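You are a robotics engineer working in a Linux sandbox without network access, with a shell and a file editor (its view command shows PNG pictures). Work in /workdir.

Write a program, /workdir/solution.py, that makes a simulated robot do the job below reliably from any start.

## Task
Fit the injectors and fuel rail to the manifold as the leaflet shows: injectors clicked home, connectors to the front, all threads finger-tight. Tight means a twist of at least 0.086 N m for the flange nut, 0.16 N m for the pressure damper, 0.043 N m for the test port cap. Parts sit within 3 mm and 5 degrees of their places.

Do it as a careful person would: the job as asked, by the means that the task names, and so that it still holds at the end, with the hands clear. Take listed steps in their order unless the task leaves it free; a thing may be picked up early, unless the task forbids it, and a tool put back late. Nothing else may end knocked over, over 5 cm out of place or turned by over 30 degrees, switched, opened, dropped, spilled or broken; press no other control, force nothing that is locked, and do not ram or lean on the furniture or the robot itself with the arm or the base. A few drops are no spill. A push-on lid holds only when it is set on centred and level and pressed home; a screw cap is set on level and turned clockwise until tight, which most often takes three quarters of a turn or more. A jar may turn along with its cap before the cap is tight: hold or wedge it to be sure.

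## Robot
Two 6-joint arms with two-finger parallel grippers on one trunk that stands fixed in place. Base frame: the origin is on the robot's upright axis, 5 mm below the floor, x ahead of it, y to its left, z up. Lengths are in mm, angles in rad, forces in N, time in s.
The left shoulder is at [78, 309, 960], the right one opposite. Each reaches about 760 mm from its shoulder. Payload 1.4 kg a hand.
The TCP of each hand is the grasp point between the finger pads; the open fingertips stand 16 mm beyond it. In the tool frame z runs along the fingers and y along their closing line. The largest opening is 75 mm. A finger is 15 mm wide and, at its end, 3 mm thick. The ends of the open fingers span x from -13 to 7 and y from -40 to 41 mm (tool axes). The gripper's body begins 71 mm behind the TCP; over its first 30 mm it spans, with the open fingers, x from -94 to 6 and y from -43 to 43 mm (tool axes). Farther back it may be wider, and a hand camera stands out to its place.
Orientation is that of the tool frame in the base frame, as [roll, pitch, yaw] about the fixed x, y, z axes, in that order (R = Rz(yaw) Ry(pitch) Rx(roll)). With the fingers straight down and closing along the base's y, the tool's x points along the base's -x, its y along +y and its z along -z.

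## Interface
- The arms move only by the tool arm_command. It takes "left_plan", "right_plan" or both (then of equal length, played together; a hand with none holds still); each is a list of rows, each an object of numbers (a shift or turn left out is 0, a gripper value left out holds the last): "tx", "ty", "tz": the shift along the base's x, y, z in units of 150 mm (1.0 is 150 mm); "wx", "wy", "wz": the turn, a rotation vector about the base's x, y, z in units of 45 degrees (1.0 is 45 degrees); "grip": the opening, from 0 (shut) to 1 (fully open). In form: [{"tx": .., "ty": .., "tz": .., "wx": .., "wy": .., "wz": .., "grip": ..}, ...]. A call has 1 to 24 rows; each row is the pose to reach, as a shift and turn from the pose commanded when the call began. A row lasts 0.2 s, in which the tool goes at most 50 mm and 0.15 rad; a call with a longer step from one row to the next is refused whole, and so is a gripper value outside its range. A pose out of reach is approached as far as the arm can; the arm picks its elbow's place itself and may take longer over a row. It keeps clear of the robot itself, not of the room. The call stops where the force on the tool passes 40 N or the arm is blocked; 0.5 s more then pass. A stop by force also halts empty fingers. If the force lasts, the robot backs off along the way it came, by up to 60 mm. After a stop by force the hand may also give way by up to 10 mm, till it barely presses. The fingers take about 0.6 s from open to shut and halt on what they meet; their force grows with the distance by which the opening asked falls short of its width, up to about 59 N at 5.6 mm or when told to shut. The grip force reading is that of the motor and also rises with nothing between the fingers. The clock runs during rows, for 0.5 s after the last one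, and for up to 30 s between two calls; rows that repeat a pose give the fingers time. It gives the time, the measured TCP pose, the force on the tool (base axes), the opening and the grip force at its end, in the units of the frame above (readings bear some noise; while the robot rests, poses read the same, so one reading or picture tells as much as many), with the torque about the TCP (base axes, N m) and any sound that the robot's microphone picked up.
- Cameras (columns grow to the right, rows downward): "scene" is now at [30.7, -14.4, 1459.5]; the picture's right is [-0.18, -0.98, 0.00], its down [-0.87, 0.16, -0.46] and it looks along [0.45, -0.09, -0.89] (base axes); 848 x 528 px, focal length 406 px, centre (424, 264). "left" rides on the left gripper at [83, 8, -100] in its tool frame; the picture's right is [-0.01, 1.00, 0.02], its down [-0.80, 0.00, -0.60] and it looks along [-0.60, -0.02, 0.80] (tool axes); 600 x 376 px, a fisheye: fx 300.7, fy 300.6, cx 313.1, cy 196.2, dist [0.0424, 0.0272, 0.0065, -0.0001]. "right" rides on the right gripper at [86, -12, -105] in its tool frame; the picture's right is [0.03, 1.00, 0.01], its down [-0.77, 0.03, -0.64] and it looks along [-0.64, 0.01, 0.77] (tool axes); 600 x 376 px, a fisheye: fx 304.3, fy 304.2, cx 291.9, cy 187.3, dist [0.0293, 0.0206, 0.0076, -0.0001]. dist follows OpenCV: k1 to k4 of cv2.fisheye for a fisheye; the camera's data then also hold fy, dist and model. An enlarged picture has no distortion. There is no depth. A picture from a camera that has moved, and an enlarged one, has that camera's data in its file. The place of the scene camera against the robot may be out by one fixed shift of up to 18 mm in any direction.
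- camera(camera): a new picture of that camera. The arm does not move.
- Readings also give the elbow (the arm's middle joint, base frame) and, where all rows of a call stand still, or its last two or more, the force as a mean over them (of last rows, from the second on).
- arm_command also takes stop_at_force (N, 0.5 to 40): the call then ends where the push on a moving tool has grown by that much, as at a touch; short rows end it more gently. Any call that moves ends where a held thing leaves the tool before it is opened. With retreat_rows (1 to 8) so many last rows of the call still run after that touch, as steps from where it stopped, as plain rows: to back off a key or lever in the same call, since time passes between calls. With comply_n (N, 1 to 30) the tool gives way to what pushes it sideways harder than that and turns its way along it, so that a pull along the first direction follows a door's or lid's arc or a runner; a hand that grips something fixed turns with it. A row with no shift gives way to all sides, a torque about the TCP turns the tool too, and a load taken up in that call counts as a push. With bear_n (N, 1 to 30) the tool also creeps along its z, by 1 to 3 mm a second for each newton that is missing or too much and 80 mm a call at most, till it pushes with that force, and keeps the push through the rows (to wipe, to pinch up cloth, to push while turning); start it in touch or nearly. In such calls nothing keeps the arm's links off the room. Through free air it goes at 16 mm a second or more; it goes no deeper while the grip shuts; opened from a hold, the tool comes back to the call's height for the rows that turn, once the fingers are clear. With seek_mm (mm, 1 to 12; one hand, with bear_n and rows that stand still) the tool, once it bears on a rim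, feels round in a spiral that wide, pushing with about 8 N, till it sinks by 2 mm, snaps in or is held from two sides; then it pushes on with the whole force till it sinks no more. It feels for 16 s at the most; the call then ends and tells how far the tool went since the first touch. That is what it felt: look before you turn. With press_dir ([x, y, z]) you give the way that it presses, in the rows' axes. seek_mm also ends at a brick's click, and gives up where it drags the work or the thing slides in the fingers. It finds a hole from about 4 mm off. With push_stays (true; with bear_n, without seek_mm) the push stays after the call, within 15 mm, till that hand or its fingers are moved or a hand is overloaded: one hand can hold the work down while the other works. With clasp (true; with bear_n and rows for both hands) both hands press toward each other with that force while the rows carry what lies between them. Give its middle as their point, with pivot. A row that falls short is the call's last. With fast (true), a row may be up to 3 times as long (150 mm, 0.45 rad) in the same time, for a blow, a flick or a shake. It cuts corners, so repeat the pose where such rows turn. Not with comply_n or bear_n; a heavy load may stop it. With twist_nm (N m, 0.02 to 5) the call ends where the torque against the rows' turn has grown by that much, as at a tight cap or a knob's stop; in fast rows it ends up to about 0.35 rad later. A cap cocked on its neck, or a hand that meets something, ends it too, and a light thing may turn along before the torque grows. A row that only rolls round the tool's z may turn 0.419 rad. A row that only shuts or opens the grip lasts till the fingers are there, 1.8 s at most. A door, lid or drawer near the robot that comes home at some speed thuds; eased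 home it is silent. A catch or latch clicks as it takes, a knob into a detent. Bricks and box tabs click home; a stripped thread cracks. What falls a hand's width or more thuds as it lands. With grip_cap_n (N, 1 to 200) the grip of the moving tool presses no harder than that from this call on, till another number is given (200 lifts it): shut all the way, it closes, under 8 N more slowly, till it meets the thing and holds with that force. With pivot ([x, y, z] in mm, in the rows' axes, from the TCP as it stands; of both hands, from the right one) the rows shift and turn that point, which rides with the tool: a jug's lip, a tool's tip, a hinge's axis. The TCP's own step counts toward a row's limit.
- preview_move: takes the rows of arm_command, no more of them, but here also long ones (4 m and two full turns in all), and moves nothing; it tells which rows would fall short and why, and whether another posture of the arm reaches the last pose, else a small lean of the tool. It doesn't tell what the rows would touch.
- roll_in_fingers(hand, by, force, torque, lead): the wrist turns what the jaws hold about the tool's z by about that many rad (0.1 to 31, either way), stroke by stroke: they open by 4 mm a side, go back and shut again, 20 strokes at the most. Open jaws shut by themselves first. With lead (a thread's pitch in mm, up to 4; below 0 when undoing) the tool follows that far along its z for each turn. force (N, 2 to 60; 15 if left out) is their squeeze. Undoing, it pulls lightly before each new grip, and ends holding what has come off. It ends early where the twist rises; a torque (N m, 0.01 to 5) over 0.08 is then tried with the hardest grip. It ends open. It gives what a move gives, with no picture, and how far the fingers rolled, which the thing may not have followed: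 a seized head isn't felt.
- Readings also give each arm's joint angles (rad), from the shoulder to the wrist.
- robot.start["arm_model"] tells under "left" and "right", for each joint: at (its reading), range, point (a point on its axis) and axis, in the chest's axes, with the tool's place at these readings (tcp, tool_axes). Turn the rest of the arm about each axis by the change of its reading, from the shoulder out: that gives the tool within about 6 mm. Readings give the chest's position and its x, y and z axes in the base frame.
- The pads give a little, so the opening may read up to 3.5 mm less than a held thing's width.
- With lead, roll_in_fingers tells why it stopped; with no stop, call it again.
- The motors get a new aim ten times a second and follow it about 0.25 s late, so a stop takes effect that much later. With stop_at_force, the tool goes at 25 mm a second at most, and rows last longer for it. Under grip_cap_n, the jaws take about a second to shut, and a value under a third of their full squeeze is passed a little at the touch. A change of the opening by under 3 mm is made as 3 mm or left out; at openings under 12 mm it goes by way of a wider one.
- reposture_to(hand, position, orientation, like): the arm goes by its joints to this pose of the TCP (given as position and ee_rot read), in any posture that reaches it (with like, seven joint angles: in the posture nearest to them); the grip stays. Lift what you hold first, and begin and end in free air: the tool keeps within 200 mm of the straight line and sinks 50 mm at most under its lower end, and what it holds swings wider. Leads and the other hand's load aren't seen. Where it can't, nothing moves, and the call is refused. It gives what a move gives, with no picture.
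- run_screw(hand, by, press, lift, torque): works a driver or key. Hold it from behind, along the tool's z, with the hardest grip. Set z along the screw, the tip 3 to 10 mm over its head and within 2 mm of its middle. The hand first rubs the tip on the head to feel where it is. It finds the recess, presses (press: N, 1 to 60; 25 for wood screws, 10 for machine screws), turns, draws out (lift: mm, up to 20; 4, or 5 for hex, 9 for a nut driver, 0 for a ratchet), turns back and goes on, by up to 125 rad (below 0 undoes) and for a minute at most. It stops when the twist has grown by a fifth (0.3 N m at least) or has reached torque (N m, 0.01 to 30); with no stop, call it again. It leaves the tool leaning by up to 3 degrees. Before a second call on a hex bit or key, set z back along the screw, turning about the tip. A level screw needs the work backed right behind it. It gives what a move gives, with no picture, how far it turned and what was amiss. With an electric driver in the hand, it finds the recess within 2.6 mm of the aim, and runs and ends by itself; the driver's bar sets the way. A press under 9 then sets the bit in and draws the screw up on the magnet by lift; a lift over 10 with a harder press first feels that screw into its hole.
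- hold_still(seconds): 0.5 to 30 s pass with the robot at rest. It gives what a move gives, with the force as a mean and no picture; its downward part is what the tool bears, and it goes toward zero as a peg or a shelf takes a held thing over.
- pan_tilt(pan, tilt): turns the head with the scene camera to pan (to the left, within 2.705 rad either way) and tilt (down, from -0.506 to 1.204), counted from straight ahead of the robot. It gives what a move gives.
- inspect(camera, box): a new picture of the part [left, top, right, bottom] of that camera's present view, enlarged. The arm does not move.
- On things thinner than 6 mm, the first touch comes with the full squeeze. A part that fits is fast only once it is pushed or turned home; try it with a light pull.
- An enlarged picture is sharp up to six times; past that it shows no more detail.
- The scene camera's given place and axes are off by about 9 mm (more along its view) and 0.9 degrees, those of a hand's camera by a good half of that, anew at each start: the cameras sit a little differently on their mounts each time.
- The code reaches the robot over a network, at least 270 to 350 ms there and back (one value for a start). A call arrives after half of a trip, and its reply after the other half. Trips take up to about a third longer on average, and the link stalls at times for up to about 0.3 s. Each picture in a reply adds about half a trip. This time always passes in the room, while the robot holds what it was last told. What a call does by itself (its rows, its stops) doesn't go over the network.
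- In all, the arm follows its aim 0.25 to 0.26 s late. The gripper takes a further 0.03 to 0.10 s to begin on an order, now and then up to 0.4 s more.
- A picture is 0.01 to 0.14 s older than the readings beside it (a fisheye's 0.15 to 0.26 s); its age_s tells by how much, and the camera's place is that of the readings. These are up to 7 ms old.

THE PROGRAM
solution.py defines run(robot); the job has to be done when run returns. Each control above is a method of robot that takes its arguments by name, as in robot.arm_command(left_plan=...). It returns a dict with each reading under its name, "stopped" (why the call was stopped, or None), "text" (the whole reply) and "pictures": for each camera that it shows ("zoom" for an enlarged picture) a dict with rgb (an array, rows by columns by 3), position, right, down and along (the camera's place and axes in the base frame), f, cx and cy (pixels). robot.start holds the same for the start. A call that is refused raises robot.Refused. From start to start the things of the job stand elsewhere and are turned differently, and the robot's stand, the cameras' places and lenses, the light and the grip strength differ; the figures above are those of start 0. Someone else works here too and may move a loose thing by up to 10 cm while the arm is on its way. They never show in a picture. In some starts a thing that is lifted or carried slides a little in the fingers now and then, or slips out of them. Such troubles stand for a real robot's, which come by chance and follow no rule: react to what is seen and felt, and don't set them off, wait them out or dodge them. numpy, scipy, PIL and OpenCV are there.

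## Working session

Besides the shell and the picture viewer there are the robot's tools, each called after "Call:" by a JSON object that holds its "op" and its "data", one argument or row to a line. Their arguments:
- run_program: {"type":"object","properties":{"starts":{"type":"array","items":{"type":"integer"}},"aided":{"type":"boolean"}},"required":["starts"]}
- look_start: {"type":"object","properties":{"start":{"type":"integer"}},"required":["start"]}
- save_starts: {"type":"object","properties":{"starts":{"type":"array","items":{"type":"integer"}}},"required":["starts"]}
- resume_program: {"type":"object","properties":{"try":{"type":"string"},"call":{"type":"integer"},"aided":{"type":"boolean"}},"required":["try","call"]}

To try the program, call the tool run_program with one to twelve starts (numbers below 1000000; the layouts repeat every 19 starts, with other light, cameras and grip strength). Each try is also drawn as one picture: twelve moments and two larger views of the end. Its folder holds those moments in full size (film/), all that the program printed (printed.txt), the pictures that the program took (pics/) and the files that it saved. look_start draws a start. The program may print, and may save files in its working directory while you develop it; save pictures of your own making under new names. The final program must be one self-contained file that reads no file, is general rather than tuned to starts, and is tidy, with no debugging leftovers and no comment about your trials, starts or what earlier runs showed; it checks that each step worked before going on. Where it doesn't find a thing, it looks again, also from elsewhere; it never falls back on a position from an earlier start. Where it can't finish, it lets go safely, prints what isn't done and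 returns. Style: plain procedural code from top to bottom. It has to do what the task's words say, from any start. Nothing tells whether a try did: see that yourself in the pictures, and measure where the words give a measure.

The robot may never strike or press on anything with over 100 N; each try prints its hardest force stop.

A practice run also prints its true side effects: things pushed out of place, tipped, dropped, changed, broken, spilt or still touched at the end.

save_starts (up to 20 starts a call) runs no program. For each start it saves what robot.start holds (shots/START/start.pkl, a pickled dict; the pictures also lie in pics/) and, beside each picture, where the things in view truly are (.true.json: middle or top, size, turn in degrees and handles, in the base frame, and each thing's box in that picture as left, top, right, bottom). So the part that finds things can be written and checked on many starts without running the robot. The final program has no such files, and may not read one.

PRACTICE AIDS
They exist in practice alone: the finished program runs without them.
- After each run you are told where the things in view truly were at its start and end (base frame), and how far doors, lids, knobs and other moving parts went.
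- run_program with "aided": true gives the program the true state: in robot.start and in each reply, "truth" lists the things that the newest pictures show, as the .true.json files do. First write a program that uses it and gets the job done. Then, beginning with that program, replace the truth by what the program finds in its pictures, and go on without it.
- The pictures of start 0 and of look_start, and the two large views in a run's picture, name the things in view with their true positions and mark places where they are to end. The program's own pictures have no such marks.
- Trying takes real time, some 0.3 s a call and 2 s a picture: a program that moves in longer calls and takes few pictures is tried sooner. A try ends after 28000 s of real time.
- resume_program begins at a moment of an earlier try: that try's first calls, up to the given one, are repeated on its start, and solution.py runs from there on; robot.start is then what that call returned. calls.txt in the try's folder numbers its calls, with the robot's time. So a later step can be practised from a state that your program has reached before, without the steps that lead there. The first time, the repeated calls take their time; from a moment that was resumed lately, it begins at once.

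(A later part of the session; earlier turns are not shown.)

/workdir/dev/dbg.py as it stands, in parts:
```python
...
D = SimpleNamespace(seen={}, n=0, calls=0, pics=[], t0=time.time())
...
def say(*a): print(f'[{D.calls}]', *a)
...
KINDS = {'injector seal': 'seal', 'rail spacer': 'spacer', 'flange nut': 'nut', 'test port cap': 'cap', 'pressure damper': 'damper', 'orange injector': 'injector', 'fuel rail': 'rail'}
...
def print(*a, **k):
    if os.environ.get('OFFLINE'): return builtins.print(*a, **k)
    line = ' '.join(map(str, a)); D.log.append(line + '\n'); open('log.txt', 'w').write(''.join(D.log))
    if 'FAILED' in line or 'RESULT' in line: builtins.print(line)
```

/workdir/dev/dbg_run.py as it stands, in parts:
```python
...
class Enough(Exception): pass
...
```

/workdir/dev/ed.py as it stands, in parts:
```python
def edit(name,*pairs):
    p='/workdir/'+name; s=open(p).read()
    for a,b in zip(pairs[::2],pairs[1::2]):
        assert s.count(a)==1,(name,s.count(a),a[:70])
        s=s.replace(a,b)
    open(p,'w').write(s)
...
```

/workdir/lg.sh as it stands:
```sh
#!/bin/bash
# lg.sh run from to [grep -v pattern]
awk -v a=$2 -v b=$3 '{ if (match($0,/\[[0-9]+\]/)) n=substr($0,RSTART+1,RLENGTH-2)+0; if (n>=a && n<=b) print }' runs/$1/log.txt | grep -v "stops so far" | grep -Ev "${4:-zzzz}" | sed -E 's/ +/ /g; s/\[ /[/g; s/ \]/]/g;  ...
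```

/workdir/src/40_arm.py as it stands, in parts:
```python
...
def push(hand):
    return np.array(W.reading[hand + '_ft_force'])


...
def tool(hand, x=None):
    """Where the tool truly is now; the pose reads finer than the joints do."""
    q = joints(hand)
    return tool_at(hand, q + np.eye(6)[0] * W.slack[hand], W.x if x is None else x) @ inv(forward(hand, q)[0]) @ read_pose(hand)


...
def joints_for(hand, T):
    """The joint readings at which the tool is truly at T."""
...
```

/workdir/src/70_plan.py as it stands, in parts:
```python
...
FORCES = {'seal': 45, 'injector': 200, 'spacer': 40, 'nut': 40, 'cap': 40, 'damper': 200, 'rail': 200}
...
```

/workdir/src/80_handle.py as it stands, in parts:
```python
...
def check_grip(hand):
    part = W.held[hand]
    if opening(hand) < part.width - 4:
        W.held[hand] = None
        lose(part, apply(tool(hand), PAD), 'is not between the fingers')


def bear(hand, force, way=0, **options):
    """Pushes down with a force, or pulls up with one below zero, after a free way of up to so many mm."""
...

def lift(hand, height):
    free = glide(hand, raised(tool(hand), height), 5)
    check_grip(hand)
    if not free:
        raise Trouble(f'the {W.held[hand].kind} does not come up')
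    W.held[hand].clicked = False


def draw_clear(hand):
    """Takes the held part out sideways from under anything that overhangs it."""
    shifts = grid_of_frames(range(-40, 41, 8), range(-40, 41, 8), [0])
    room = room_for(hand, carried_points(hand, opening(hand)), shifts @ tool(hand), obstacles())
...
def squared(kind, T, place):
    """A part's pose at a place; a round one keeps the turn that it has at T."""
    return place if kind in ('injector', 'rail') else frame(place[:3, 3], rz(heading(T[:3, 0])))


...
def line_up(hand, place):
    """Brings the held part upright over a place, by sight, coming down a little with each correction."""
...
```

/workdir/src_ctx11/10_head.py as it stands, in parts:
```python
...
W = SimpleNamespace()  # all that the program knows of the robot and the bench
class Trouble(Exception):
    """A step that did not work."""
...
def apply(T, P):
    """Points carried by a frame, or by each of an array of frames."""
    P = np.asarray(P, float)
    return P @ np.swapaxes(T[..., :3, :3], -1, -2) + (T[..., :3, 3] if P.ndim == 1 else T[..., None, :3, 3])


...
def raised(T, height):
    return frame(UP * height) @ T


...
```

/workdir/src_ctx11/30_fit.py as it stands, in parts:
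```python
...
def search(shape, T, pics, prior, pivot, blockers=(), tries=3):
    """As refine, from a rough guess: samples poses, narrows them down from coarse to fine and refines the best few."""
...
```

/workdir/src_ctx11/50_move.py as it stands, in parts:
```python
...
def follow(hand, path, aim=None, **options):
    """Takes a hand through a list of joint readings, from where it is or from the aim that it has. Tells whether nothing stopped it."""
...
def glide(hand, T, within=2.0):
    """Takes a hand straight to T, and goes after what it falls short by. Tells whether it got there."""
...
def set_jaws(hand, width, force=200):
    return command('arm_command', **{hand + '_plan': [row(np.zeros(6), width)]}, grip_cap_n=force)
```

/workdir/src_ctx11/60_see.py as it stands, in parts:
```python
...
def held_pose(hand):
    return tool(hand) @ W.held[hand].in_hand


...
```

View /workdir/runs/056_start210/film.png

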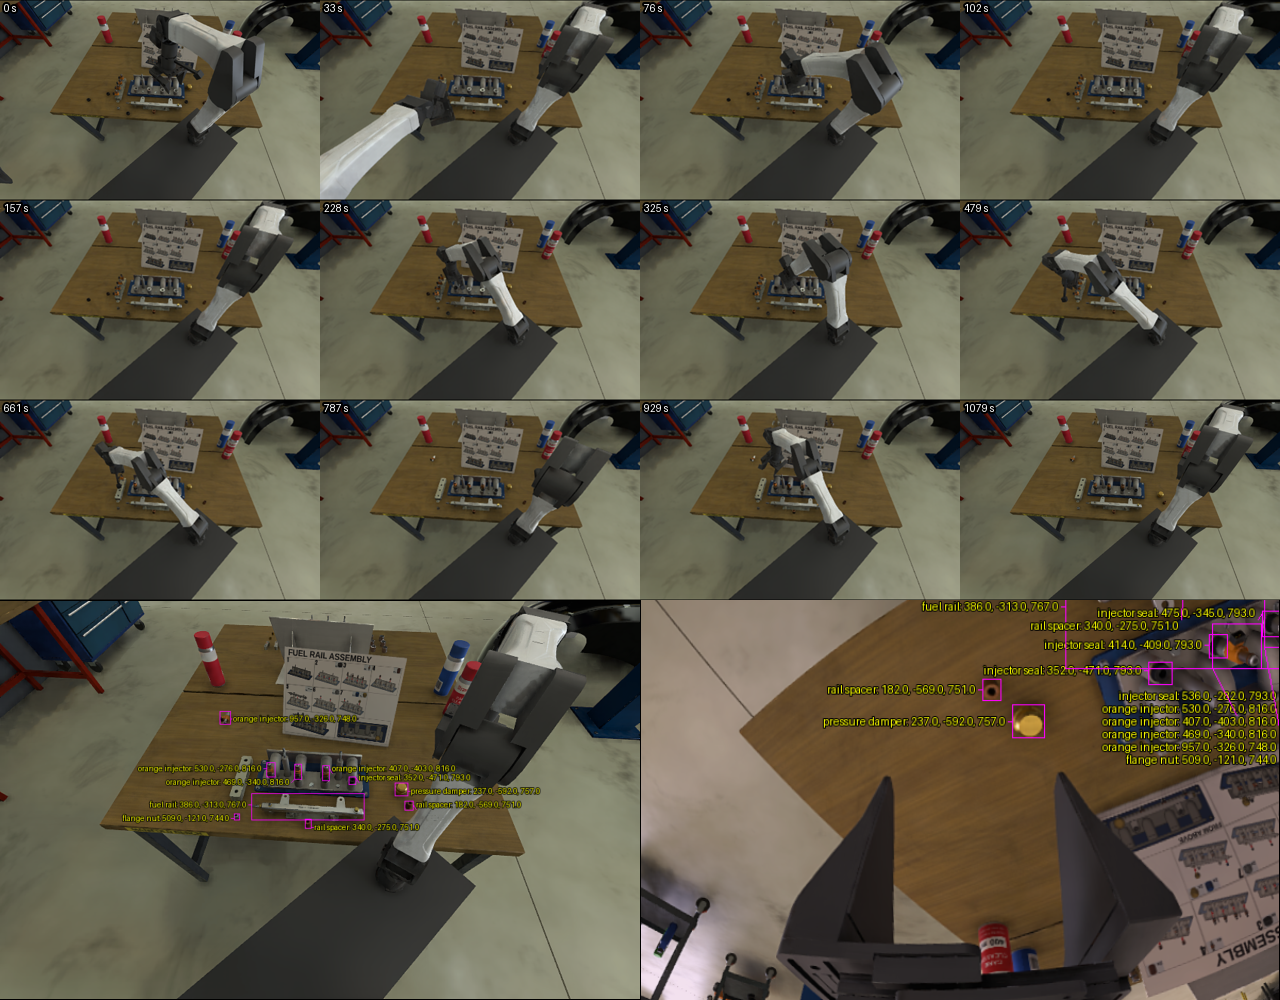

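```bash
cd /workdir && grep CHECKPOINT runs/056_start210/log.txt | tail -3; cat > solution.py <<'EOF'
import numpy as np, cv2
def show(r, label):
    print(label, r['time'], r['right_position'], 'w', r['right_gripper_width'], 'g', r['right_grip_force'], r['right_ft_force'], r.get('stopped'), [l for l in r['text'].split('\n') if 'heard' in l],
          [(np.round(t['centre']).tolist(), t.get('tilt')) for t in r.get('truth', []) if t['name'] == 'orange injector' and t['centre'][0] > 560])
def run(robot):
    show(robot.start, 'start')
    for k in range(4):
        show(robot.camera(camera='right'), 'cam')
    show(robot.camera(camera='scene'), 'scene')
EOF
```

```text
[317] CHECKPOINT 06 real 630
[350] CHECKPOINT 07 real 682
[497] CHECKPOINT end real 1214
```

Call:
{"op": "resume_program", "data": {
  "try": "056_start210",
  "call": 362,
  "aided": true
}}

```text
start 210: the program crashed; ended at 672 s after 1 calls; force stops 0; side effects: none; picture: runs/057_start210/film.png
truly, at the start (base frame, mm): injector seal middle [436.0, -148.0, 745.0], turned -172.0 degrees; injector seal middle [651.0, -125.0, 745.0], turned -173.0 degrees; injector seal middle [264.0, -486.0, 745.0], turned -64.0 degrees; injector seal middle [689.0, -3.0, 745.0], turned 76.0 degrees; fuel rail middle [386.0, -313.0, 767.0], turned -134.0 degrees; rail spacer middle [182.0, -569.0, 751.0], turned 85.0 degrees; rail spacer middle [340.0, -275.0, 751.0], turned -21.0 degrees; orange injector middle [582.0, -159.0, 781.0], turned 156.0 degrees; orange injector middle [617.0, -192.0, 781.0], turned 144.0 degrees; orange injector middle [647.0, -222.0, 781.0], turned 162.0 degrees; orange injector middle [682.0, -255.0, 781.0], turned 148.0 degrees; flange nut middle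 [509.0, -121.0, 744.0], turned -77.0 degrees; pressure damper middle [331.0, -582.0, 757.0], turned -37.0 degrees; test port cap middle [449.0, -540.0, 747.0], turned -110.0 degrees
truly, at the end (base frame, mm): injector seal middle [414.0, -409.0, 793.0], turned -124.0 degrees; injector seal middle [475.0, -345.0, 793.0], turned 176.0 degrees; injector seal middle [352.0, -471.0, 793.0], turned -124.0 degrees; injector seal middle [536.0, -282.0, 793.0], turned 70.0 degrees; fuel rail middle [386.0, -313.0, 767.0], turned -134.0 degrees; rail spacer middle [182.0, -569.0, 751.0], turned 85.0 degrees; rail spacer middle [340.0, -275.0, 751.0], turned -21.0 degrees; orange injector middle [530.0, -276.0, 816.0], turned -133.0 degrees; orange injector middle [407.0, -403.0, 816.0], turned -132.0 degrees; orange injector middle [469.0, -340.0, 816.0], turned -132.0 degrees; orange injector middle [956.0, -330.0, 750.0], turned -7.0 degrees; flange nut middle [509.0, -121.0, 744.0], turned -77.0 degrees; pressure damper middle [331.0, -582.0, 757.0], turned -37.0 degrees; test port cap middle [449.0, -540.0, 747.0], turned -110.0 degrees; leaflet middle [630.0, -666.0, 871.0], turned -140.0 degrees
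start 670.8 [674.2, -258.0, 845.7] w 13.3 g 0.3 [-3.3, -0.4, -1.8] None [] [([681.0, -256.0, 804.0], 0)]
Traceback (most recent call last):
  File "solution.py", line 8, in run
    show(robot.camera(camera='right'), 'cam')
    ~~~~^^^^^^^^^^^^^^^^^^^^^^^^^^^^^^^^^^^^^
  File "solution.py", line 3, in show
    print(label, r['time'], r['right_position'], 'w', r['right_gripper_width'], 'g', r['right_grip_force'], r['right_ft_force'], r.get('stopped'), [l for l in r['text'].split('\n') if 'heard' in l],
                 ~^^^^^^^^
KeyError: 'time'
```

```bash
cd /workdir && cat > solution.py <<'EOF'
import numpy as np, cv2
FORCE = 15
def show(r, label):
    print(label, r['time'], r['right_position'], 'w', r['right_gripper_width'], 'g', r['right_grip_force'], r.get('stopped'), [l for l in r['text'].split('\n') if 'heard' in l],
          [(np.round(t['centre']).tolist(), t.get('tilt')) for t in r.get('truth', []) if t['name'] == 'orange injector' and t['centre'][0] > 560])
def run(robot):
    show(robot.arm_command(right_plan=[{'grip': 0}], grip_cap_n=FORCE), 'shut')
    show(robot.arm_command(right_plan=[{'tz': 12.5 / 150}, {'tz': 25 / 150}]), 'lift')
    show(robot.arm_command(right_plan=[{'tz': 15 * k / 150} for k in range(1, 4)]), 'up')
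    show(robot.hold_still(seconds=1), 'still')
EOF
```

```text
(no output)
```

Call:
{"op": "resume_program", "data": {
  "try": "056_start210",
  "call": 360,
  "aided": true
}}

```text
start 210: the program ran to its end; ended at 675 s after 4 calls; force stops 0; side effects: none; picture: runs/058_start210/film.png
truly, at the start (base frame, mm): injector seal middle [436.0, -148.0, 745.0], turned -172.0 degrees; injector seal middle [651.0, -125.0, 745.0], turned -173.0 degrees; injector seal middle [264.0, -486.0, 745.0], turned -64.0 degrees; injector seal middle [689.0, -3.0, 745.0], turned 76.0 degrees; fuel rail middle [386.0, -313.0, 767.0], turned -134.0 degrees; rail spacer middle [182.0, -569.0, 751.0], turned 85.0 degrees; rail spacer middle [340.0, -275.0, 751.0], turned -21.0 degrees; orange injector middle [582.0, -159.0, 781.0], turned 156.0 degrees; orange injector middle [617.0, -192.0, 781.0], turned 144.0 degrees; orange injector middle [647.0, -222.0, 781.0], turned 162.0 degrees; orange injector middle [682.0, -255.0, 781.0], turned 148.0 degrees; flange nut middle [509.0, -121.0, 744.0], turned -77.0 degrees; pressure damper middle [331.0, -582.0, 757.0], turned -37.0 degrees; test port cap middle [449.0, -540.0, 747.0], turned -110.0 degrees
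truly, at the end (base frame, mm): injector seal middle [414.0, -409.0, 793.0], turned -124.0 degrees; injector seal middle [475.0, -345.0, 793.0], turned 176.0 degrees; injector seal middle [352.0, -471.0, 793.0], turned -124.0 degrees; injector seal middle [536.0, -282.0, 793.0], turned 70.0 degrees; fuel rail middle [386.0, -313.0, 767.0], turned -134.0 degrees; rail spacer middle [182.0, -569.0, 751.0], turned 85.0 degrees; rail spacer middle [340.0, -275.0, 751.0], turned -21.0 degrees; orange injector middle [530.0, -276.0, 816.0], turned -133.0 degrees; orange injector middle [407.0, -403.0, 816.0], turned -132.0 degrees; orange injector middle [469.0, -340.0, 816.0], turned -132.0 degrees; orange injector middle [682.0, -256.0, 781.0], turned 145.0 degrees; flange nut middle [509.0, -121.0, 744.0], turned -77.0 degrees; pressure damper middle [331.0, -582.0, 757.0], turned -37.0 degrees; test port cap middle [449.0, -540.0, 747.0], turned -110.0 degrees; leaflet middle [630.0, -666.0, 871.0], turned -140.0 degrees
shut 670.3 [675.0, -258.2, 823.5] w 12.8 g 13.7 None [] [([682.0, -256.0, 781.0], 0)]
lift 671.8 [675.3, -258.7, 847.6] w 13.6 g 0.1 None [] [([692.0, -259.0, 786.0], 19)]
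up 672.8 [675.2, -257.9, 848.4] w 0.0 g 27.6 stopped in row 1 (right hand): the held thing left the tool; the commanded pose is now the measured one [] [([682.0, -256.0, 781.0], 0)]
still 674.8 [675.1, -257.9, 848.0] w 0.0 g 27.6 None [] [([682.0, -256.0, 781.0], 0)]
```

```bash
cd /workdir && sed -i 's/^FORCE = .*/FORCE = 200/' solution.py
```

```text
(no output)
```

Call:
{"op": "resume_program", "data": {
  "try": "056_start210",
  "call": 360,
  "aided": true
}}

```text
start 210: the program ran to its end; ended at 675 s after 4 calls; force stops 0; side effects: inj injector3 is still touched; picture: runs/059_start210/film.png
truly, at the start (base frame, mm): injector seal middle [436.0, -148.0, 745.0], turned -172.0 degrees; injector seal middle [651.0, -125.0, 745.0], turned -173.0 degrees; injector seal middle [264.0, -486.0, 745.0], turned -64.0 degrees; injector seal middle [689.0, -3.0, 745.0], turned 76.0 degrees; fuel rail middle [386.0, -313.0, 767.0], turned -134.0 degrees; rail spacer middle [182.0, -569.0, 751.0], turned 85.0 degrees; rail spacer middle [340.0, -275.0, 751.0], turned -21.0 degrees; orange injector middle [582.0, -159.0, 781.0], turned 156.0 degrees; orange injector middle [617.0, -192.0, 781.0], turned 144.0 degrees; orange injector middle [647.0, -222.0, 781.0], turned 162.0 degrees; orange injector middle [682.0, -255.0, 781.0], turned 148.0 degrees; flange nut middle [509.0, -121.0, 744.0], turned -77.0 degrees; pressure damper middle [331.0, -582.0, 757.0], turned -37.0 degrees; test port cap middle [449.0, -540.0, 747.0], turned -110.0 degrees
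truly, at the end (base frame, mm): injector seal middle [352.0, -471.0, 793.0], turned -124.0 degrees; injector seal middle [536.0, -282.0, 793.0], turned 70.0 degrees; fuel rail middle [386.0, -313.0, 767.0], turned -134.0 degrees; rail spacer middle [182.0, -569.0, 751.0], turned 85.0 degrees; rail spacer middle [340.0, -275.0, 751.0], turned -21.0 degrees; orange injector middle [530.0, -276.0, 816.0], turned -133.0 degrees; orange injector middle [676.0, -257.0, 848.0], turned 148.0 degrees; flange nut middle [509.0, -121.0, 744.0], turned -77.0 degrees; pressure damper middle [331.0, -582.0, 757.0], turned -37.0 degrees; leaflet middle [630.0, -666.0, 871.0], turned -140.0 degrees
shut 669.5 [674.3, -258.2, 822.2] w 12.5 g 50.3 None [] [([682.0, -256.0, 781.0], 0)]
lift 670.8 [675.4, -258.0, 847.8] w 12.5 g 49.9 None [] [([682.0, -255.0, 807.0], 0)]
up 672.6 [673.4, -257.3, 892.6] w 12.5 g 50.2 None [] [([676.0, -257.0, 848.0], 1)]
still 674.4 [673.5, -257.3, 893.0] w 12.5 g 50.2 None [] [([676.0, -257.0, 848.0], 1)]
```

```bash
cd /workdir && cat > solution.py <<'EOF'
import numpy as np, cv2
def show(r, label):
    print(label, r.get('time'), 'w', r.get('right_gripper_width'), 'g', r.get('right_grip_force'), [p.get('age_s') for p in r['pictures'].values()],
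          [(np.round(t['centre']).tolist(), t.get('tilt')) for t in r.get('truth', []) if t['name'] == 'orange injector' and t['centre'][0] > 560])
def run(robot):
    rs = [robot.camera(camera='right') for k in range(4)]
    for r in rs: show(r, 'cam')
    show(robot.hold_still(seconds=0.5), 'still')
EOF
```

```text
(no output)
```

Call:
{"op": "resume_program", "data": {
  "try": "056_start210",
  "call": 362,
  "aided": true
}}

```text
start 210: the program ran to its end; ended at 675 s after 5 calls; force stops 0; side effects: none; picture: runs/060_start210/film.png
truly, at the start (base frame, mm): injector seal middle [436.0, -148.0, 745.0], turned -172.0 degrees; injector seal middle [651.0, -125.0, 745.0], turned -173.0 degrees; injector seal middle [264.0, -486.0, 745.0], turned -64.0 degrees; injector seal middle [689.0, -3.0, 745.0], turned 76.0 degrees; fuel rail middle [386.0, -313.0, 767.0], turned -134.0 degrees; rail spacer middle [182.0, -569.0, 751.0], turned 85.0 degrees; rail spacer middle [340.0, -275.0, 751.0], turned -21.0 degrees; orange injector middle [582.0, -159.0, 781.0], turned 156.0 degrees; orange injector middle [617.0, -192.0, 781.0], turned 144.0 degrees; orange injector middle [647.0, -222.0, 781.0], turned 162.0 degrees; orange injector middle [682.0, -255.0, 781.0], turned 148.0 degrees; flange nut middle [509.0, -121.0, 744.0], turned -77.0 degrees; pressure damper middle [331.0, -582.0, 757.0], turned -37.0 degrees; test port cap middle [449.0, -540.0, 747.0], turned -110.0 degrees
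truly, at the end (base frame, mm): injector seal middle [352.0, -471.0, 793.0], turned -124.0 degrees; injector seal middle [536.0, -282.0, 793.0], turned 70.0 degrees; fuel rail middle [386.0, -313.0, 767.0], turned -134.0 degrees; rail spacer middle [182.0, -569.0, 751.0], turned 85.0 degrees; rail spacer middle [340.0, -275.0, 751.0], turned -21.0 degrees; orange injector middle [530.0, -276.0, 816.0], turned -133.0 degrees; orange injector middle [957.0, -326.0, 748.0], turned -133.0 degrees; flange nut middle [509.0, -121.0, 744.0], turned -77.0 degrees; pressure damper middle [331.0, -582.0, 757.0], turned -37.0 degrees; leaflet middle [630.0, -666.0, 871.0], turned -140.0 degrees
cam None w None g None [0.228] [([829.0, -315.0, 767.0], 78)]
cam None w None g None [0.219] [([957.0, -326.0, 748.0], 90)]
cam None w None g None [0.212] [([957.0, -326.0, 748.0], 90)]
cam None w None g None [0.216] [([957.0, -326.0, 748.0], 90)]
still 674.7 w 0.0 g 36.4 [] [([957.0, -326.0, 748.0], 90)]
```

```bash
cd /workdir && cat > solution.py <<'EOF'
import numpy as np, cv2
def show(r, label):
    print(label, r['time'], r['right_position'], 'w', r['right_gripper_width'], 'g', r['right_grip_force'], (r.get('stopped') or '')[:60],
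          [(np.round(t['centre']).tolist(), t.get('tilt')) for t in r.get('truth', []) if t['name'] == 'orange injector' and t['centre'][0] > 560])
def run(robot):
    for f in (200, 12, 200, 8, 200, 12):
        show(robot.arm_command(right_plan=[{'grip': 0}], grip_cap_n=f), f'shut {f}')
    show(robot.arm_command(right_plan=[{'tz': 12.5 / 150}, {'tz': 25 / 150}]), 'lift')
    show(robot.arm_command(right_plan=[{'tz': 15 * k / 150} for k in range(1, 4)]), 'up')
    show(robot.arm_command(right_plan=[{'grip': 0}], grip_cap_n=200), 'firm')
EOF
```

```text
(no output)
```

Call:
{"op": "resume_program", "data": {
  "try": "056_start210",
  "call": 360,
  "aided": true
}}

```text
start 210: the program ran to its end; ended at 681 s after 9 calls; force stops 0; side effects: inj injector3 is still touched; picture: runs/061_start210/film.png
truly, at the start (base frame, mm): injector seal middle [436.0, -148.0, 745.0], turned -172.0 degrees; injector seal middle [651.0, -125.0, 745.0], turned -173.0 degrees; injector seal middle [264.0, -486.0, 745.0], turned -64.0 degrees; injector seal middle [689.0, -3.0, 745.0], turned 76.0 degrees; fuel rail middle [386.0, -313.0, 767.0], turned -134.0 degrees; rail spacer middle [182.0, -569.0, 751.0], turned 85.0 degrees; rail spacer middle [340.0, -275.0, 751.0], turned -21.0 degrees; orange injector middle [582.0, -159.0, 781.0], turned 156.0 degrees; orange injector middle [617.0, -192.0, 781.0], turned 144.0 degrees; orange injector middle [647.0, -222.0, 781.0], turned 162.0 degrees; orange injector middle [682.0, -255.0, 781.0], turned 148.0 degrees; flange nut middle [509.0, -121.0, 744.0], turned -77.0 degrees; pressure damper middle [331.0, -582.0, 757.0], turned -37.0 degrees; test port cap middle [449.0, -540.0, 747.0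], turned -110.0 degrees
truly, at the end (base frame, mm): injector seal middle [352.0, -471.0, 793.0], turned -124.0 degrees; injector seal middle [536.0, -282.0, 793.0], turned 70.0 degrees; fuel rail middle [386.0, -313.0, 767.0], turned -134.0 degrees; rail spacer middle [182.0, -569.0, 751.0], turned 85.0 degrees; rail spacer middle [340.0, -275.0, 751.0], turned -21.0 degrees; orange injector middle [530.0, -276.0, 816.0], turned -133.0 degrees; orange injector middle [676.0, -260.0, 846.0], turned 147.0 degrees; flange nut middle [509.0, -121.0, 744.0], turned -77.0 degrees; pressure damper middle [331.0, -582.0, 757.0], turned -37.0 degrees; leaflet middle [630.0, -666.0, 871.0], turned -140.0 degrees
shut 200 669.5 [674.3, -258.2, 822.2] w 12.5 g 50.3  [([682.0, -256.0, 781.0], 0)]
shut 12 671.1 [674.4, -258.4, 822.4] w 12.8 g 11.9  [([682.0, -256.0, 781.0], 0)]
shut 200 672.2 [673.9, -257.8, 821.9] w 12.5 g 50.3  [([681.0, -255.0, 781.0], 0)]
shut 8 673.3 [673.8, -258.5, 821.5] w 13.0 g 11.2  [([681.0, -255.0, 781.0], 0)]
shut 200 674.9 [673.9, -257.6, 822.5] w 12.5 g 49.9  [([681.0, -255.0, 782.0], 0)]
shut 12 676.5 [673.8, -257.5, 821.8] w 12.8 g 12.2  [([681.0, -255.0, 781.0], 0)]
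lift 677.9 [674.7, -258.0, 846.6] w 12.8 g 12.5  [([681.0, -255.0, 805.0], 0)]
up 679.4 [675.7, -257.3, 890.8] w 12.8 g 12.6  [([677.0, -259.0, 846.0], 1)]
firm 681.0 [676.1, -257.8, 891.5] w 12.5 g 49.4  [([676.0, -260.0, 846.0], 1)]
```

```bash
cd /workdir && cat > /tmp/e.py <<'EOF'
exec(open('/workdir/dev/ed.py').read())
edit('src/80_handle.py',
'''def lift(hand, height):
    free = glide(hand, raised(tool(hand), height), 5)
    check_grip(hand)
    if not free:
        raise Trouble(f'the {W.held[hand].kind} does not come up')
    W.held[hand].clicked = False
''','''def lift(hand, height):
    """Raises the held part. A small one is carried with a gentle grip, since a hard one would fling it far if it slipped."""
    part = W.held[hand]
    if part.kind != 'rail' and not part.carry.pinch:
        set_jaws(hand, 0, 12)
    free = glide(hand, raised(tool(hand), height), 5)
    check_grip(hand)
    if not free:
        raise Trouble(f'the {part.kind} does not come up')
    part.clicked = False
''',
'''    part = W.held[hand]
    for k in range(7):
''','''    part = W.held[hand]
    set_jaws(hand, 0, FORCES[part.kind])
    for k in range(7):
''')
EOF
python /tmp/e.py; ./lg.sh 056_start206 640 662 "learn" | cut -c1-150; echo; ./lg.sh 056_start209 640 688 "learn|held" | cut -c1-150
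```

```text
 [641] held nut o97 q=0.47/0.4 n=347 [0.1 -0.0 -0.0 0.3 0.5 -0.0] w 11.8 
[641] hover err [-1. 0.2 -0.2 0.6 -0.2 0.]
[642] bear 4 {} pad [41.8 91.9 155.0] F [0.8 -1.8 5.3] w 11.8 g 33.2 part [40.7 90.3 141.3] axis [-0.8 0.1]
[643] first stroke pad [42.6 76.7 145.7] F [-3. -1.5 5.3] w 11.8 g 33.2 part [42.3 78.2 132.0] axis [-1.7 1.6]
[644] bear -3 {} pad [38.1 79.4 151.1] F [0.1 -2.7 -1.2] w 11.8 g 32.6 part [37.5 81.2 137.4] axis [-0.1 0.6]
 [650] held nut o98 q=0.44/0.4 n=349 [-0.1 0.0 0.1 -0.3 -0.8 0.1] w 11.8 
[650] hover err [-0.0 -9.9 -3.7 -2.9 -0.8 0.0]
 [655] held nut o99 q=0.47/0.4 n=349 [0.0 -0.0 -0.0 0.2 0.0 0.0] w 11.8 
[655] hover err [-0.2 0.1 -3.7 0.7 -0.2 0.]
[656] bear 4 {} pad [41.2 92.2 150.6] F [0.7 -1.6 4.8] w 11.8 g 33.3 part [40.1 90.5 136.9] axis [-0.7 0.1]
[657] first stroke pad [44.0 74.4 146.2] F [-2.1 -1.1 3.8] w 11.8 g 32.8 part [43.9 75.8 132.5] axis [-2.5 2.1]
[658] bear -3 {} pad [33.8 78.9 149.3] F [-0.2 -1.5 -1.] w 11.8 g 33.4 part [32.9 80.6 135.7] axis [0.6 0.8]
Trouble: the nut does not go into its place
[661] TROUBLE the nut does not go into its place ['fit_part:1989', 'bring:1951', 'set_down:1837']

[640] hover err [-1.2 -1.4 -11.6 -0.1 0.2 0.]
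[645] hover err [0.0 -0.8 -5.4 0.0 0.2 -0.]
[651] hover err [0.0 -0.2 -2.3 -0.0 -0.0 -0.]
[652] bear 4 {} pad [39.9 90.4 152.7] F [1.1 -2.4 4.8] w 12.2 g 33.8 part [40.1 90.9 142.8] axis [-1.0 -0.9]
[653] first stroke pad [37.7 79.5 143.3] F [1.6 -1.1 5.2] w 12.2 g 34.0 part [38.3 79.0 133.5] axis [-1.5 2.2]
[654] bear -3 {} pad [37.2 81.7 149.6] F [4. -3.4 0.4] w 12.2 g 33.6 part [37.7 81.4 139.7] axis [-1.1 1.3]
[660] hover err [-7.6 -3. -10.7 -1.9 0.2 0.]
[664] hover err [1.0 -0.5 -4.4 0.1 0.0 -0.]
[669] hover err [0.2 -0.3 -3.1 0.0 -0.1 0.]
[670] bear 4 {} pad [39.1 89.6 152.5] F [1.0 -2.0 4.9] w 12.2 g 33.6 part [39.2 89.9 142.6] axis [-0.6 -0.4]
[671] first stroke pad [36.4 79.3 142.9] F [-4.9 -0.4 4.8] w 12.2 g 34.1 part [36.7 78.9 133.1] axis [-1. 1.9]
[672] bear -3 {} pad [32.8 83.1 148.1] F [-0.7 -1.0 -1.] w 12.2 g 34.0 part [32.9 82.9 138.2] axis [0.3 0.5]
[677] hover err [-9.3 -4.5 -8.8 -1.4 -0.2 -0.]
[681] hover err [0.5 0.2 -5.1 -0.1 -0.0 -0.]
[682] bear 4 {} pad [39.1 89.9 152.6] F [2.6 -2.7 6.] w 12.2 g 34.0 part [39.2 90.3 142.6] axis [-0.7 -0.7]
[683] first stroke pad [37.5 78.6 142.9] F [-4.8 1.8 4.3] w 12.2 g 33.9 part [37.9 78.1 132.9] axis [-0.9 2.1]
[684] bear -3 {} pad [34.4 82.7 148.7] F [-2.4 -1.5 -1.1] w 12.2 g 33.7 part [34.5 82.5 138.7] axis [0.4 0.5]
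Trouble: the nut does not go into its place
[687] TROUBLE the nut does not go into its place ['fit_part:1989', 'bring:1951', 'set_down:1837']
```

```bash
cd /workdir && cat > dev/u2.py <<'EOF'
import re,glob,sys,numpy as np
def vec(s): return np.array([float(v) for v in s.split()])
rows=[]
for f in sorted(sum([glob.glob(f'/workdir/runs/{p}*/log.txt') for p in sys.argv[1:]],[])):
    L=open(f).read().split('\n'); plan=None
    for i,l in enumerate(L):
        m=re.search(r'PLAN (\w+) .*-> \[(.*?)\] (\w+) .*tilts (\d+) (\d+) az (\S+) (\S+)',l)
        if m: plan=m
        if 'hover err' in l: hov=vec(re.search(r'err \[(.*?)\]',l)[1])
        if ' bear 4' in l and 'part [' in l: b=vec(re.search(r'part \[(.*?)\]',l)[1]); F=vec(re.search(r'F \[(.*?)\]',l)[1])
        if 'first stroke' in l: s=vec(re.search(r'part \[(.*?)\]',l)[1]); z0=vec(re.search(r'pad \[(.*?)\]',l)[1])[2]
        if ' bear -3' in l:
            g=vec(plan[2]); up=vec(re.search(r'pad \[(.*?)\]',l)[1])[2]-z0
            rows.append((plan[1],up<2.5,np.hypot(*(b-g)[:2]),f"{f.split('/')[3]} {l.split()[0]} {plan[1]} {g[1]:.0f} {plan[3][0]} t{plan[5]} az{plan[7]} hov {hov[:3].round(1)} bear {(b-g).round(1)} F {F.round()} str {(s-g).round()} up {up:.1f}"))
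for k in ('nut','cap','damper'):
    r=[x for x in rows if x[0]==k]; print(k,len(r),'failed',sum(not x[1] for x in r),'off ok',np.percentile([x[2] for x in r if x[1]],[50,90,100]).round(1))
for x in rows:
    if not x[1] or x[2]>2.6: print(re.sub(' +',' ',x[3]))
EOF
python dev/u2.py 04 052 053 054 055 056
```

```text
nut 94 failed 14 off ok [0.9 2.3 3.7]
cap 52 failed 16 off ok [0.8 2.  2.7]
damper 35 failed 0 off ok [1.  2.3 3.6]
042_start60 [650] nut -88 l t44 az20 hov [-0.3 0.6 -3.2] bear [2.5 1.8 6.4] F [ 1. -4. 7.] str [-1. -6. 7.] up 1.5
043_start78 [1263] cap 130 r t40 az-260 hov [ 0.5 -0.2 -2.2] bear [-2.5 1.2 5.8] F [-4. -3. 4.] str [ 5. -3. 1.] up 2.2
043_start88 [952] nut -88 r t52 az-270 hov [ 0.1 -0. -2.2] bear [-1. 3.5 7. ] F [ 3. -0. 5.] str [ 2. -2. 5.] up 2.0
043_start88 [1190] damper -136 r t40 az80 hov [-0.2 -1.2 0.2] bear [-1. 2.9 2.5] F [-2. -1. 5.] str [ 1. -1. 2.] up 1.7
043_start90 [745] nut 88 r t36 az90 hov [-0.2 0.1 -5.9] bear [-0.4 3. 6. ] F [-1. -0. 6.] str [ 9. -6. -3.] up 5.1
052_start114 [899] nut -88 r t40 az80 hov [-0.2 -0.1 -3.2] bear [-0.2 2.8 6. ] F [ 1. -0. 5.] str [ 2. -2. 5.] up 1.8
052_start114 [1046] cap 130 l t32 az30 hov [ 0.1 -0.3 -5.4] bear [-0. 1.9 6.3] F [ 0. -2. 9.] str [-2. -6. 6.] up 5.2
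052_start114 [1057] cap 130 l t32 az30 hov [ 0.2 -0.4 -5.3] bear [-0.1 2.2 7.2] F [-3. 2. 3.] str [-3. -6. 7.] up 5.6
052_start114 [1076] cap 130 l t32 az30 hov [-0.5 0.4 -2.2] bear [1.5 1.4 6.8] F [-1. 1. 5.] str [-8. -5. 7.] up 6.1
052_start114 [1181] cap 130 l t32 az30 hov [ 0.2 0.1 -5. ] bear [-0.1 0.4 6.1] F [ 1. -1. 7.] str [-5. -5. 6.] up 5.9
052_start114 [1193] cap 130 l t32 az30 hov [ 0.4 0.2 -5.2] bear [-0. 0.6 6.3] F [ 0. -2. 7.] str [-3. -5. 6.] up 5.9
052_start114 [1208] cap 130 l t32 az30 hov [ 0.5 -0.5 -4.2] bear [0.2 2.1 5.9] F [ 0. -1. 7.] str [-4. -6. 6.] up 5.0
052_start114 [1257] cap 130 l t32 az30 hov [ 0.4 0.2 -2.4] bear [-1.6 0.8 6.8] F [ 2. -2. 5.] str [-5. -4. 6.] up 6.2
052_start114 [1280] cap 130 l t32 az30 hov [0. 1. 0.1] bear [0.7 0.2 6.1] F [ 1. -2. 9.] str [-6. -2. 8.] up 6.5
052_start114 [1292] cap 130 l t32 az30 hov [ 0.2 -0.1 -5.6] bear [0.3 1.5 6.5] F [ 1. -2. 7.] str [-3. -5. 6.] up 5.6
052_start114 [1335] cap 130 l t32 az30 hov [ 0. 0.8 -4. ] bear [0.1 0.4 6.8] F [ 1. -2. 7.] str [-3. -5. 7.] up 4.7
052_start114 [1351] cap 130 l t32 az30 hov [-0.2 -0.4 -2.6] bear [0.5 2.9 7.3] F [ 1. -2. 7.] str [-6. -2. 8.] up 7.1
052_start114 [1363] cap 130 l t32 az30 hov [-0.3 0. -5.4] bear [1.1 1.3 6.9] F [ 1. -2. 6.] str [-4. -6. 6.] up 6.0
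052_start114 [1408] cap 130 l t32 az30 hov [ 0.4 -0. -4.3] bear [-0.3 0.8 7.4] F [ 1. -1. 4.] str [-3. -5. 7.] up 4.4
052_start114 [1420] cap 130 l t32 az30 hov [ 0.1 -0.1 -5.4] bear [0. 1.2 7.1] F [ 2. -1. 8.] str [-2. -5. 7.] up 4.8
052_start114 [1433] cap 130 l t32 az30 hov [ 0.1 0.4 -5.5] bear [0.4 0.3 7.3] F [ 2. -2. 5.] str [-3. -5. 7.] up 6.0
052_start120 [759] nut -88 r t48 az70 hov [ 0.3 -0.3 -2.4] bear [2.1 2.9 7.8] F [-0. -2. 7.] str [10. -8. -2.] up 4.1
052_start120 [775] nut -88 r t48 az70 hov [-0.9 -0.3 -2.1] bear [1.8 2.7 7.8] F [-0. -1. 7.] str [11. -7. -2.] up 4.4
052_start120 [790] nut -88 r t48 az70 hov [ 0.3 -0. -5. ] bear [1.4 2.2 7.7] F [ 1. -1. 5.] str [11. -7. -2.] up 4.5
052_start124 [683] nut 88 l t36 az30 hov [ 0.2 -0.3 0.1] bear [1.7 2. 7.3] F [-4. 3. 3.] str [-2. -4. 7.] up 2.2
052_start126 [1082] damper -136 r t64 az90 hov [-0.6 -0.4 -2.7] bear [-0.8 3.4 3.3] F [ 2. -2. 4.] str [ 4. -3. 3.] up 1.4
052_start133 [855] nut 88 l t48 az30 hov [-0.3 -0. -5.4] bear [2.3 2. 8.3] F [ 2. -2. 5.] str [ 2. -12. -1.] up 6.7
052_start133 [869] nut 88 l t48 az30 hov [-0.2 -0.4 -6.1] bear [2.3 3. 8.2] F [ 1. -2. 5.] str [ 3. -12. -1.] up 6.0
052_start133 [887] nut 88 l t48 az30 hov [-0.1 -0.3 -3.5] bear [1.4 2.8 7.6] F [-1. -1. 4.] str [ 4. -10. -1.] up 5.7
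052_start133 [1423] damper -136 r t60 az80 hov [-0.6 0.4 -5.1] bear [-0.4 3.6 2.9] F [-0. -3. 6.] str [ 2. -2. 3.] up 1.2
053_start160 [996] cap 130 r t48 az-260 hov [ 0. 0.2 -3.2] bear [-0.9 1.8 6.3] F [ 5. -0. 5.] str [ 7. -3. -1.] up 8.4
053_start168 [508] nut 88 l t52 az40 hov [-0.4 -0.1 -5.5] bear [0.7 2.2 6.2] F [-2. 0. 4.] str [ 2. -10. -3.] up 5.5
056_start200 [684] nut 88 l t40 az30 hov [ 0.3 -0.7 -2.6] bear [1. 2.9 6.1] F [-3. 2. 3.] str [-1. -6. 6.] up 1.2
056_start206 [619] nut 88 l t52 az40 hov [ 0.2 -0.1 -3.6] bear [2.8 2.2 5.6] F [ 0. -2. 4.] str [ 5. -11. -2.] up 4.0
056_start206 [644] nut 88 l t52 az40 hov [-1. 0.2 -0.2] bear [2.8 2.3 6.8] F [ 1. -2. 5.] str [ 4. -10. -3.] up 5.3
056_start206 [658] nut 88 l t52 az40 hov [-0.2 0.2 -3.8] bear [2.1 2.6 2.3] F [ 1. -2. 5.] str [ 6. -12. -2.] up 3.1
056_start209 [654] nut 88 l t48 az30 hov [ 0. -0.2 -2.3] bear [2.1 3. 8.3] F [ 1. -2. 5.] str [ 0. -9. -1.] up 6.2
056_start209 [672] nut 88 l t48 az30 hov [ 0.2 -0.4 -3.2] bear [1.3 2. 8. ] F [ 1. -2. 5.] str [-1. -9. -2.] up 5.1
056_start209 [684] nut 88 l t48 az30 hov [ 0.6 0.3 -5.2] bear [1.2 2.4 8.1] F [ 3. -3. 6.] str [ -0. -10. -2.] up 5.8
```

```bash
cd /workdir && grep -E "CHECKPOINT 1[12]" runs/056_start209/log.txt; grep -n "STIFFNESS" src/40_arm.py; grep -n "^def push" -A5 src/40_arm.py; cat > dev/x3.py <<'EOF'
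def true_off(hand, seat):
    part = W.held[hand]
    ts = [(apply(inv(D.M), t['centre']), t) for t in D.truth if KINDS.get(t['name']) == part.kind]
    if not ts: return ''
    p, t = min(ts, key=lambda e: norm(e[0] - seat[:3, 3]))
    return f"T {(p - seat[:3, 3])[:2].round(1)} {t['foot_top_z'][0] - D.M[2, 3] - seat[2, 3]:.1f} t{t.get('tilt')}"
def note(hand, seat, label): say('X', label, (held_pose(hand) - seat)[:3, 3].round(1), 'F', push(hand).round(1), true_off(hand, seat))
def trial(hand, seat, name):
    note(hand, seat, name + ' hover')
    if name == 'steps':
        for h in (11, 9, 7.5, 6):
            T = raised(squared('nut', held_pose(hand), seat), h) @ inv(W.held[hand].in_hand)
            glide(hand, T, 0.7) if h > 8 else follow(hand, [joints_for(hand, T)])
            note(hand, seat, f'h{h}')
    if name == 'bear1':
        bear(hand, 1, held_pose(hand)[2, 3] - seat[2, 3]); note(hand, seat, 'bear1')
    bear(hand, 4, max(0, held_pose(hand)[2, 3] - seat[2, 3])); note(hand, seat, 'bear4')
def start_thread(hand, seat):
    for name in ('plain', 'steps', 'bear1', 'steps', 'bear1'):
        trial(hand, seat, name)
        lift(hand, seat[2, 3] + 24 - held_pose(hand)[2, 3]); line_up(hand, seat)
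    raise Enough()
EOF
./mk.sh "DEADLINE=6000" "RESUME='/workdir/runs/056_start209/ck_11.pkl'" dev/x3.py
```

```text
[620] CHECKPOINT 11 real 1129
[847] CHECKPOINT 12 real 1498
6:STIFFNESS = np.array([150e3, 350e3, 250e3, 15e3, 13e3, 10e3])  # N mm to the radian
69:def push(hand):
70-    return np.array(W.reading[hand + '_ft_force'])
71-
72-
73-def drift_of(hand):
74-    return np.arange(len(W.x))[BLOCK[hand]][18:24]
2328 solution.py
```

Call:
{"op": "resume_program", "data": {
  "try": "056_start209",
  "call": 620,
  "aided": true
}}

```text
start 209: the program ran to its end; ended at 1179 s after 135 calls; force stops 0; side effects: inj nut0 is still touched; picture: runs/062_start209/film.png
truly, at the start (base frame, mm): injector seal middle [549.0, -347.0, 751.0], turned -7.0 degrees; injector seal middle [390.0, -427.0, 751.0], turned 133.0 degrees; injector seal middle [348.0, 160.0, 751.0], turned -17.0 degrees; injector seal middle [418.0, 372.0, 751.0], turned -152.0 degrees; fuel rail middle [432.0, -40.0, 774.0], turned -86.0 degrees; rail spacer middle [597.0, -385.0, 758.0], turned 137.0 degrees; orange injector middle [449.0, 209.0, 787.0], turned -156.0 degrees; orange injector middle [497.0, 212.0, 787.0], turned -168.0 degrees; orange injector middle [540.0, 214.0, 787.0], turned -150.0 degrees; orange injector middle [588.0, 218.0, 787.0], turned -164.0 degrees; flange nut middle [486.0, 303.0, 751.0], turned -73.0 degrees; flange nut middle [560.0, -289.0, 751.0], turned 144.0 degrees; pressure damper middle [678.0, -424.0, 764.0], turned -84.0 degrees; test port cap middle [569.0, 342.0, 753.0], turned 171.0 degrees
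truly, at the end (base frame, mm): injector seal middle [522.0, -84.0, 799.0], turned 21.0 degrees; injector seal middle [527.0, -172.0, 799.0], turned 159.0 degrees; injector seal middle [516.0, 4.0, 799.0], turned -46.0 degrees; injector seal middle [510.0, 91.0, 799.0], turned -143.0 degrees; fuel rail middle [537.0, -23.0, 869.0], turned -86.0 degrees; rail spacer middle [562.0, -126.0, 862.0], turned 168.0 degrees; orange injector middle [507.0, 3.0, 822.0], turned -87.0 degrees; orange injector middle [513.0, -84.0, 822.0], turned -87.0 degrees; orange injector middle [502.0, 92.0, 822.0], turned -89.0 degrees; orange injector middle [519.0, -173.0, 822.0], turned -84.0 degrees; flange nut middle [553.0, 52.0, 904.0], turned 4.0 degrees; flange nut middle [560.0, -289.0, 751.0], turned 144.0 degrees; pressure damper middle [678.0, -424.0, 764.0], turned -84.0 degrees; test port cap middle [569.0, 342.0, 753.0], turned 171.0 degrees; leaflet middle [846.0, -77.0, 878.0], turned -94.0 degrees
[755] RESULT home 11 real 676 cpu 19 robot 1176.6 troubles 0
```

```bash
cd /workdir; ./lg.sh 062_start209 0 2000 "learn|held|hover err" | grep -E " X |PLAN" | cut -c1-150
```

```text
[622] PLAN nut [-11.5 343.9 0.0] -> [38. 88. 134.6] left cost 2.4 width 27 tilts 48 48 az -47 30 final real 517
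[649] X plain hover [0.7 -0.3 16.4] F [5.6 -5.6 0.4] T [3.5 0.5] 16.4 t0
[650] X bear4 [2.3 1.5 7.9] F [2.2 -3.6 4.3] T [4.5 0.4] 9.4 t1
[665] X steps hover [0.8 -0.1 17.2] F [-4.5 5.3 -1.4] T [3.5 0.5] 17.4 t1
[669] X h11 [0.2 0.9 8.5] F [-4.2 2.8 -1.9] T [2.6 1.5] 9.4 t0
[671] X h9 [0.3 -0.2 9.] F [-2.2 2.5 -0.6] T [3.5 0.5] 10.4 t0
[672] X h7.5 [1. 1.2 8.8] F [4.4 -4.7 3.6] T [3.5 0.5] 9.4 t1
[673] X h6 [0.9 1.1 8.] F [1.9 -2.5 2.6] T [3.5 0.5] 9.4 t0
[674] X bear4 [1.4 2. 7.7] F [0.9 -1.6 4.9] T [3.5 0.5] 9.4 t1
[690] X bear1 hover [0.1 -0.3 16.6] F [-3.6 4.9 -1.] T [2.5 0.5] 18.4 t1
[691] X bear1 [0.8 -0.4 7.9] F [0.9 -1. 2.5] T [3.5 0.5] 9.4 t1
[692] X bear4 [2.8 0.6 7.4] F [0.5 -1.6 4.2] T [5.6 1.3] 9.4 t2
[719] X steps hover [0.1 0.4 15.] F [-0.6 -0.5 -0.7] T [2.5 0.5] 15.4 t2
[723] X h11 [0.3 0.6 9.4] F [3.5 -3.1 -0.2] T [2.6 1.5] 9.4 t2
[725] X h9 [0. 0.1 8.6] F [2.8 -2.4 1.5] T [2.5 0.5] 8.4 t3
[726] X h7.5 [0.1 0.3 8.2] F [1.3 -1.9 2.2] T [2.5 0.5] 8.4 t3
[727] X h6 [0.4 0.7 7.9] F [-2.4 3.2 0.9] T [2.5 0.5] 9.4 t2
[728] X bear4 [2.2 2.2 7.1] F [0.3 -0.4 4.1] T [4.5 0.4] 9.4 t1
[740] X bear1 hover [-0.3 0. 16.9] F [1.5 -2.1 -1.] T [2.6 1.5] 16.4 t4
[741] X bear1 [-0. 0. 7.8] F [0.8 -0.5 2.] T [2.6 1.5] 8.4 t4
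[742] X bear4 [3.5 1.6 7.] F [-2. 2.3 3.1] T [6.7 2.3] 9.4 t2
```

```bash
cd /workdir && sed -n 1,135p src/20_shapes.py | grep -n -i "nut\|cap\|def " | cut -c1-220; grep -n "^def refine" -A42 src/30_fit.py; grep -n "^def mount" -A14 src/40_arm.py
```

```text
3:def hull(points):
11:def loft(rings, seen=True):
25:def lathe(profile, x=0, y=0, n=36, turn=0):
31:def slab(x0, x1, y0, y1, levels, corner=0.0, seen=True):
43:def join(*shapes):
47:def moved(shape, T):
68:       + [('nut', frame((x, y, 134.6))) for x, y in STUDS]
69:       + [('cap', frame((0, 130, 137.9))), ('damper', frame((0, -136, 137.9)))])
72:def manifold_shape():
92:def rail_shape():
94:    def section(y, a, b, c):
109:def finger_shape(opening):
126:    'cap': lathe([(7.35, 0), (7.35, 15), (6.65, 15.75)]),
127:    'nut': join(lathe([(8.55, 0), (8.55, 2.15)]), lathe([(7.4, 2.15), (7.4, 9.7), (6.6, 10.5)], n=6), lathe([(4.6, 10.4), (4.6, 10.5)], n=24)),
134:SIZES = {'seal': (11, 12), 'spacer': (9.4, 25.1), 'cap': (7.4, 15.8), 'nut': (8.7, 10.7), 'damper': (19.6, 37.4),
105:def refine(shape, T, pics, prior, pivot, blockers=(), x=np.zeros(6)):
106-    """Fits the pose T of a shape to the edges in pictures. prior is the root of the covariance of its shift and turn about pivot."""
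107-    for width in (3, 2, 1.3, 0.9):
108-        placed = moved(shape, twist(prior @ x, pivot) @ T)
109-        found = []
110-        for pic in pics:
111-            P, tangent = outline(placed, pic, blockers)
112-            if len(P):
113-                uv, normal, rate = linearise(pic, P, tangent, pivot + (prior @ x)[:3])
114-                found.append((np.einsum('ni,nij->nj', normal, rate) @ prior, *edge_peaks(pic, uv, normal, int(3 * width + 1))))
115-        if not found:
116-            return SimpleNamespace(T=T, quality=0.0, count=0, x=0 * x, spread=prior @ prior.T)
117-        J, offset, strength = map(np.concatenate, zip(*found))
118-        step = 0 * x
119-        for _ in range(8):
120-            near = strength * np.exp(-0.5 * ((offset - (J @ step)[:, None]) / width) ** 2)
121-            weight = 1 / (near.sum(1) + 0.25) / (3 * width) ** 2
122-            normal = J.T @ (J * (weight * near.sum(1))[:, None]) + np.eye(6)
123-            step = np.linalg.solve(normal, J.T @ (weight * (near * offset).sum(1)) - x)
124-        x = x + step
125-    return SimpleNamespace(T=twist(prior @ x, pivot) @ T, quality=near.max(1).mean(), count=len(near), x=x, spread=prior @ inv(normal) @ prior.T)
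126-
127-
128-def edge_maps(pic, shrink):
129-    """Edge strength in eight directions, in the picture made smaller by shrink."""
130-    key = ('maps', shrink)
131-    if key not in pic:
132-        small = cv2.GaussianBlur(cv2.resize(tones(pic), None, fx=1 / shrink, fy=1 / shrink, interpolation=cv2.INTER_AREA), (0, 0), 0.5)
133-        gx, gy = cv2.Sobel(small, -1, 1, 0) / 8, cv2.Sobel(small, -1, 0, 1) / 8
134-        xx, yy, xy = (gx * gx).sum(2), (gy * gy).sum(2), (gx * gy).sum(2)
135-        maps = []
136-        for a in np.arange(8) * np.pi / 8:
137-            across = xx * np.cos(a) ** 2 + yy * np.sin(a) ** 2 + xy * np.sin(2 * a)
138-            m = (across / (across + 0.05 ** 2 + 6 * (xx + yy - across))).astype(np.float32)
139-            maps.append(cv2.GaussianBlur(m, (0, 0), 0.8) - 0.6 * cv2.GaussianBlur(m, (0, 0), 4))
140-        pic[key] = np.array(maps)
141-    return pic[key]
142-
143-
144-def search(shape, T, pics, prior, pivot, blockers=(), tries=3):
145-    """As refine, from a rough guess: samples poses, narrows them down from coarse to fine and refines the best few."""
146-    random = np.random.default_rng(0)
147-    placed, views = moved(shape, T), []
130:def mount(hand, x=None):
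131-    return W.mounts[hand] @ twist((W.x if x is None else x)[BLOCK[hand]][24:30])
132-
133-
134-def eye(camera, x=None):
135-    x = W.x if x is None else x
136-    return inv(bench(x)) @ W.head @ twist(x[4:10]) if camera == 'scene' else tool(camera, x) @ mount(camera, x)
137-
138-
139-def stated_pose(pic):
140-    return frame(pic['position'], Rotation.from_matrix(np.c_[pic['right'], pic['down'], pic['along']]).as_matrix())
141-
142-
143-def heed_sounds(hand):
144-    """A snap tells that the held injector is home; a pop, that the fitted one next to the hand has been pulled out."""
```

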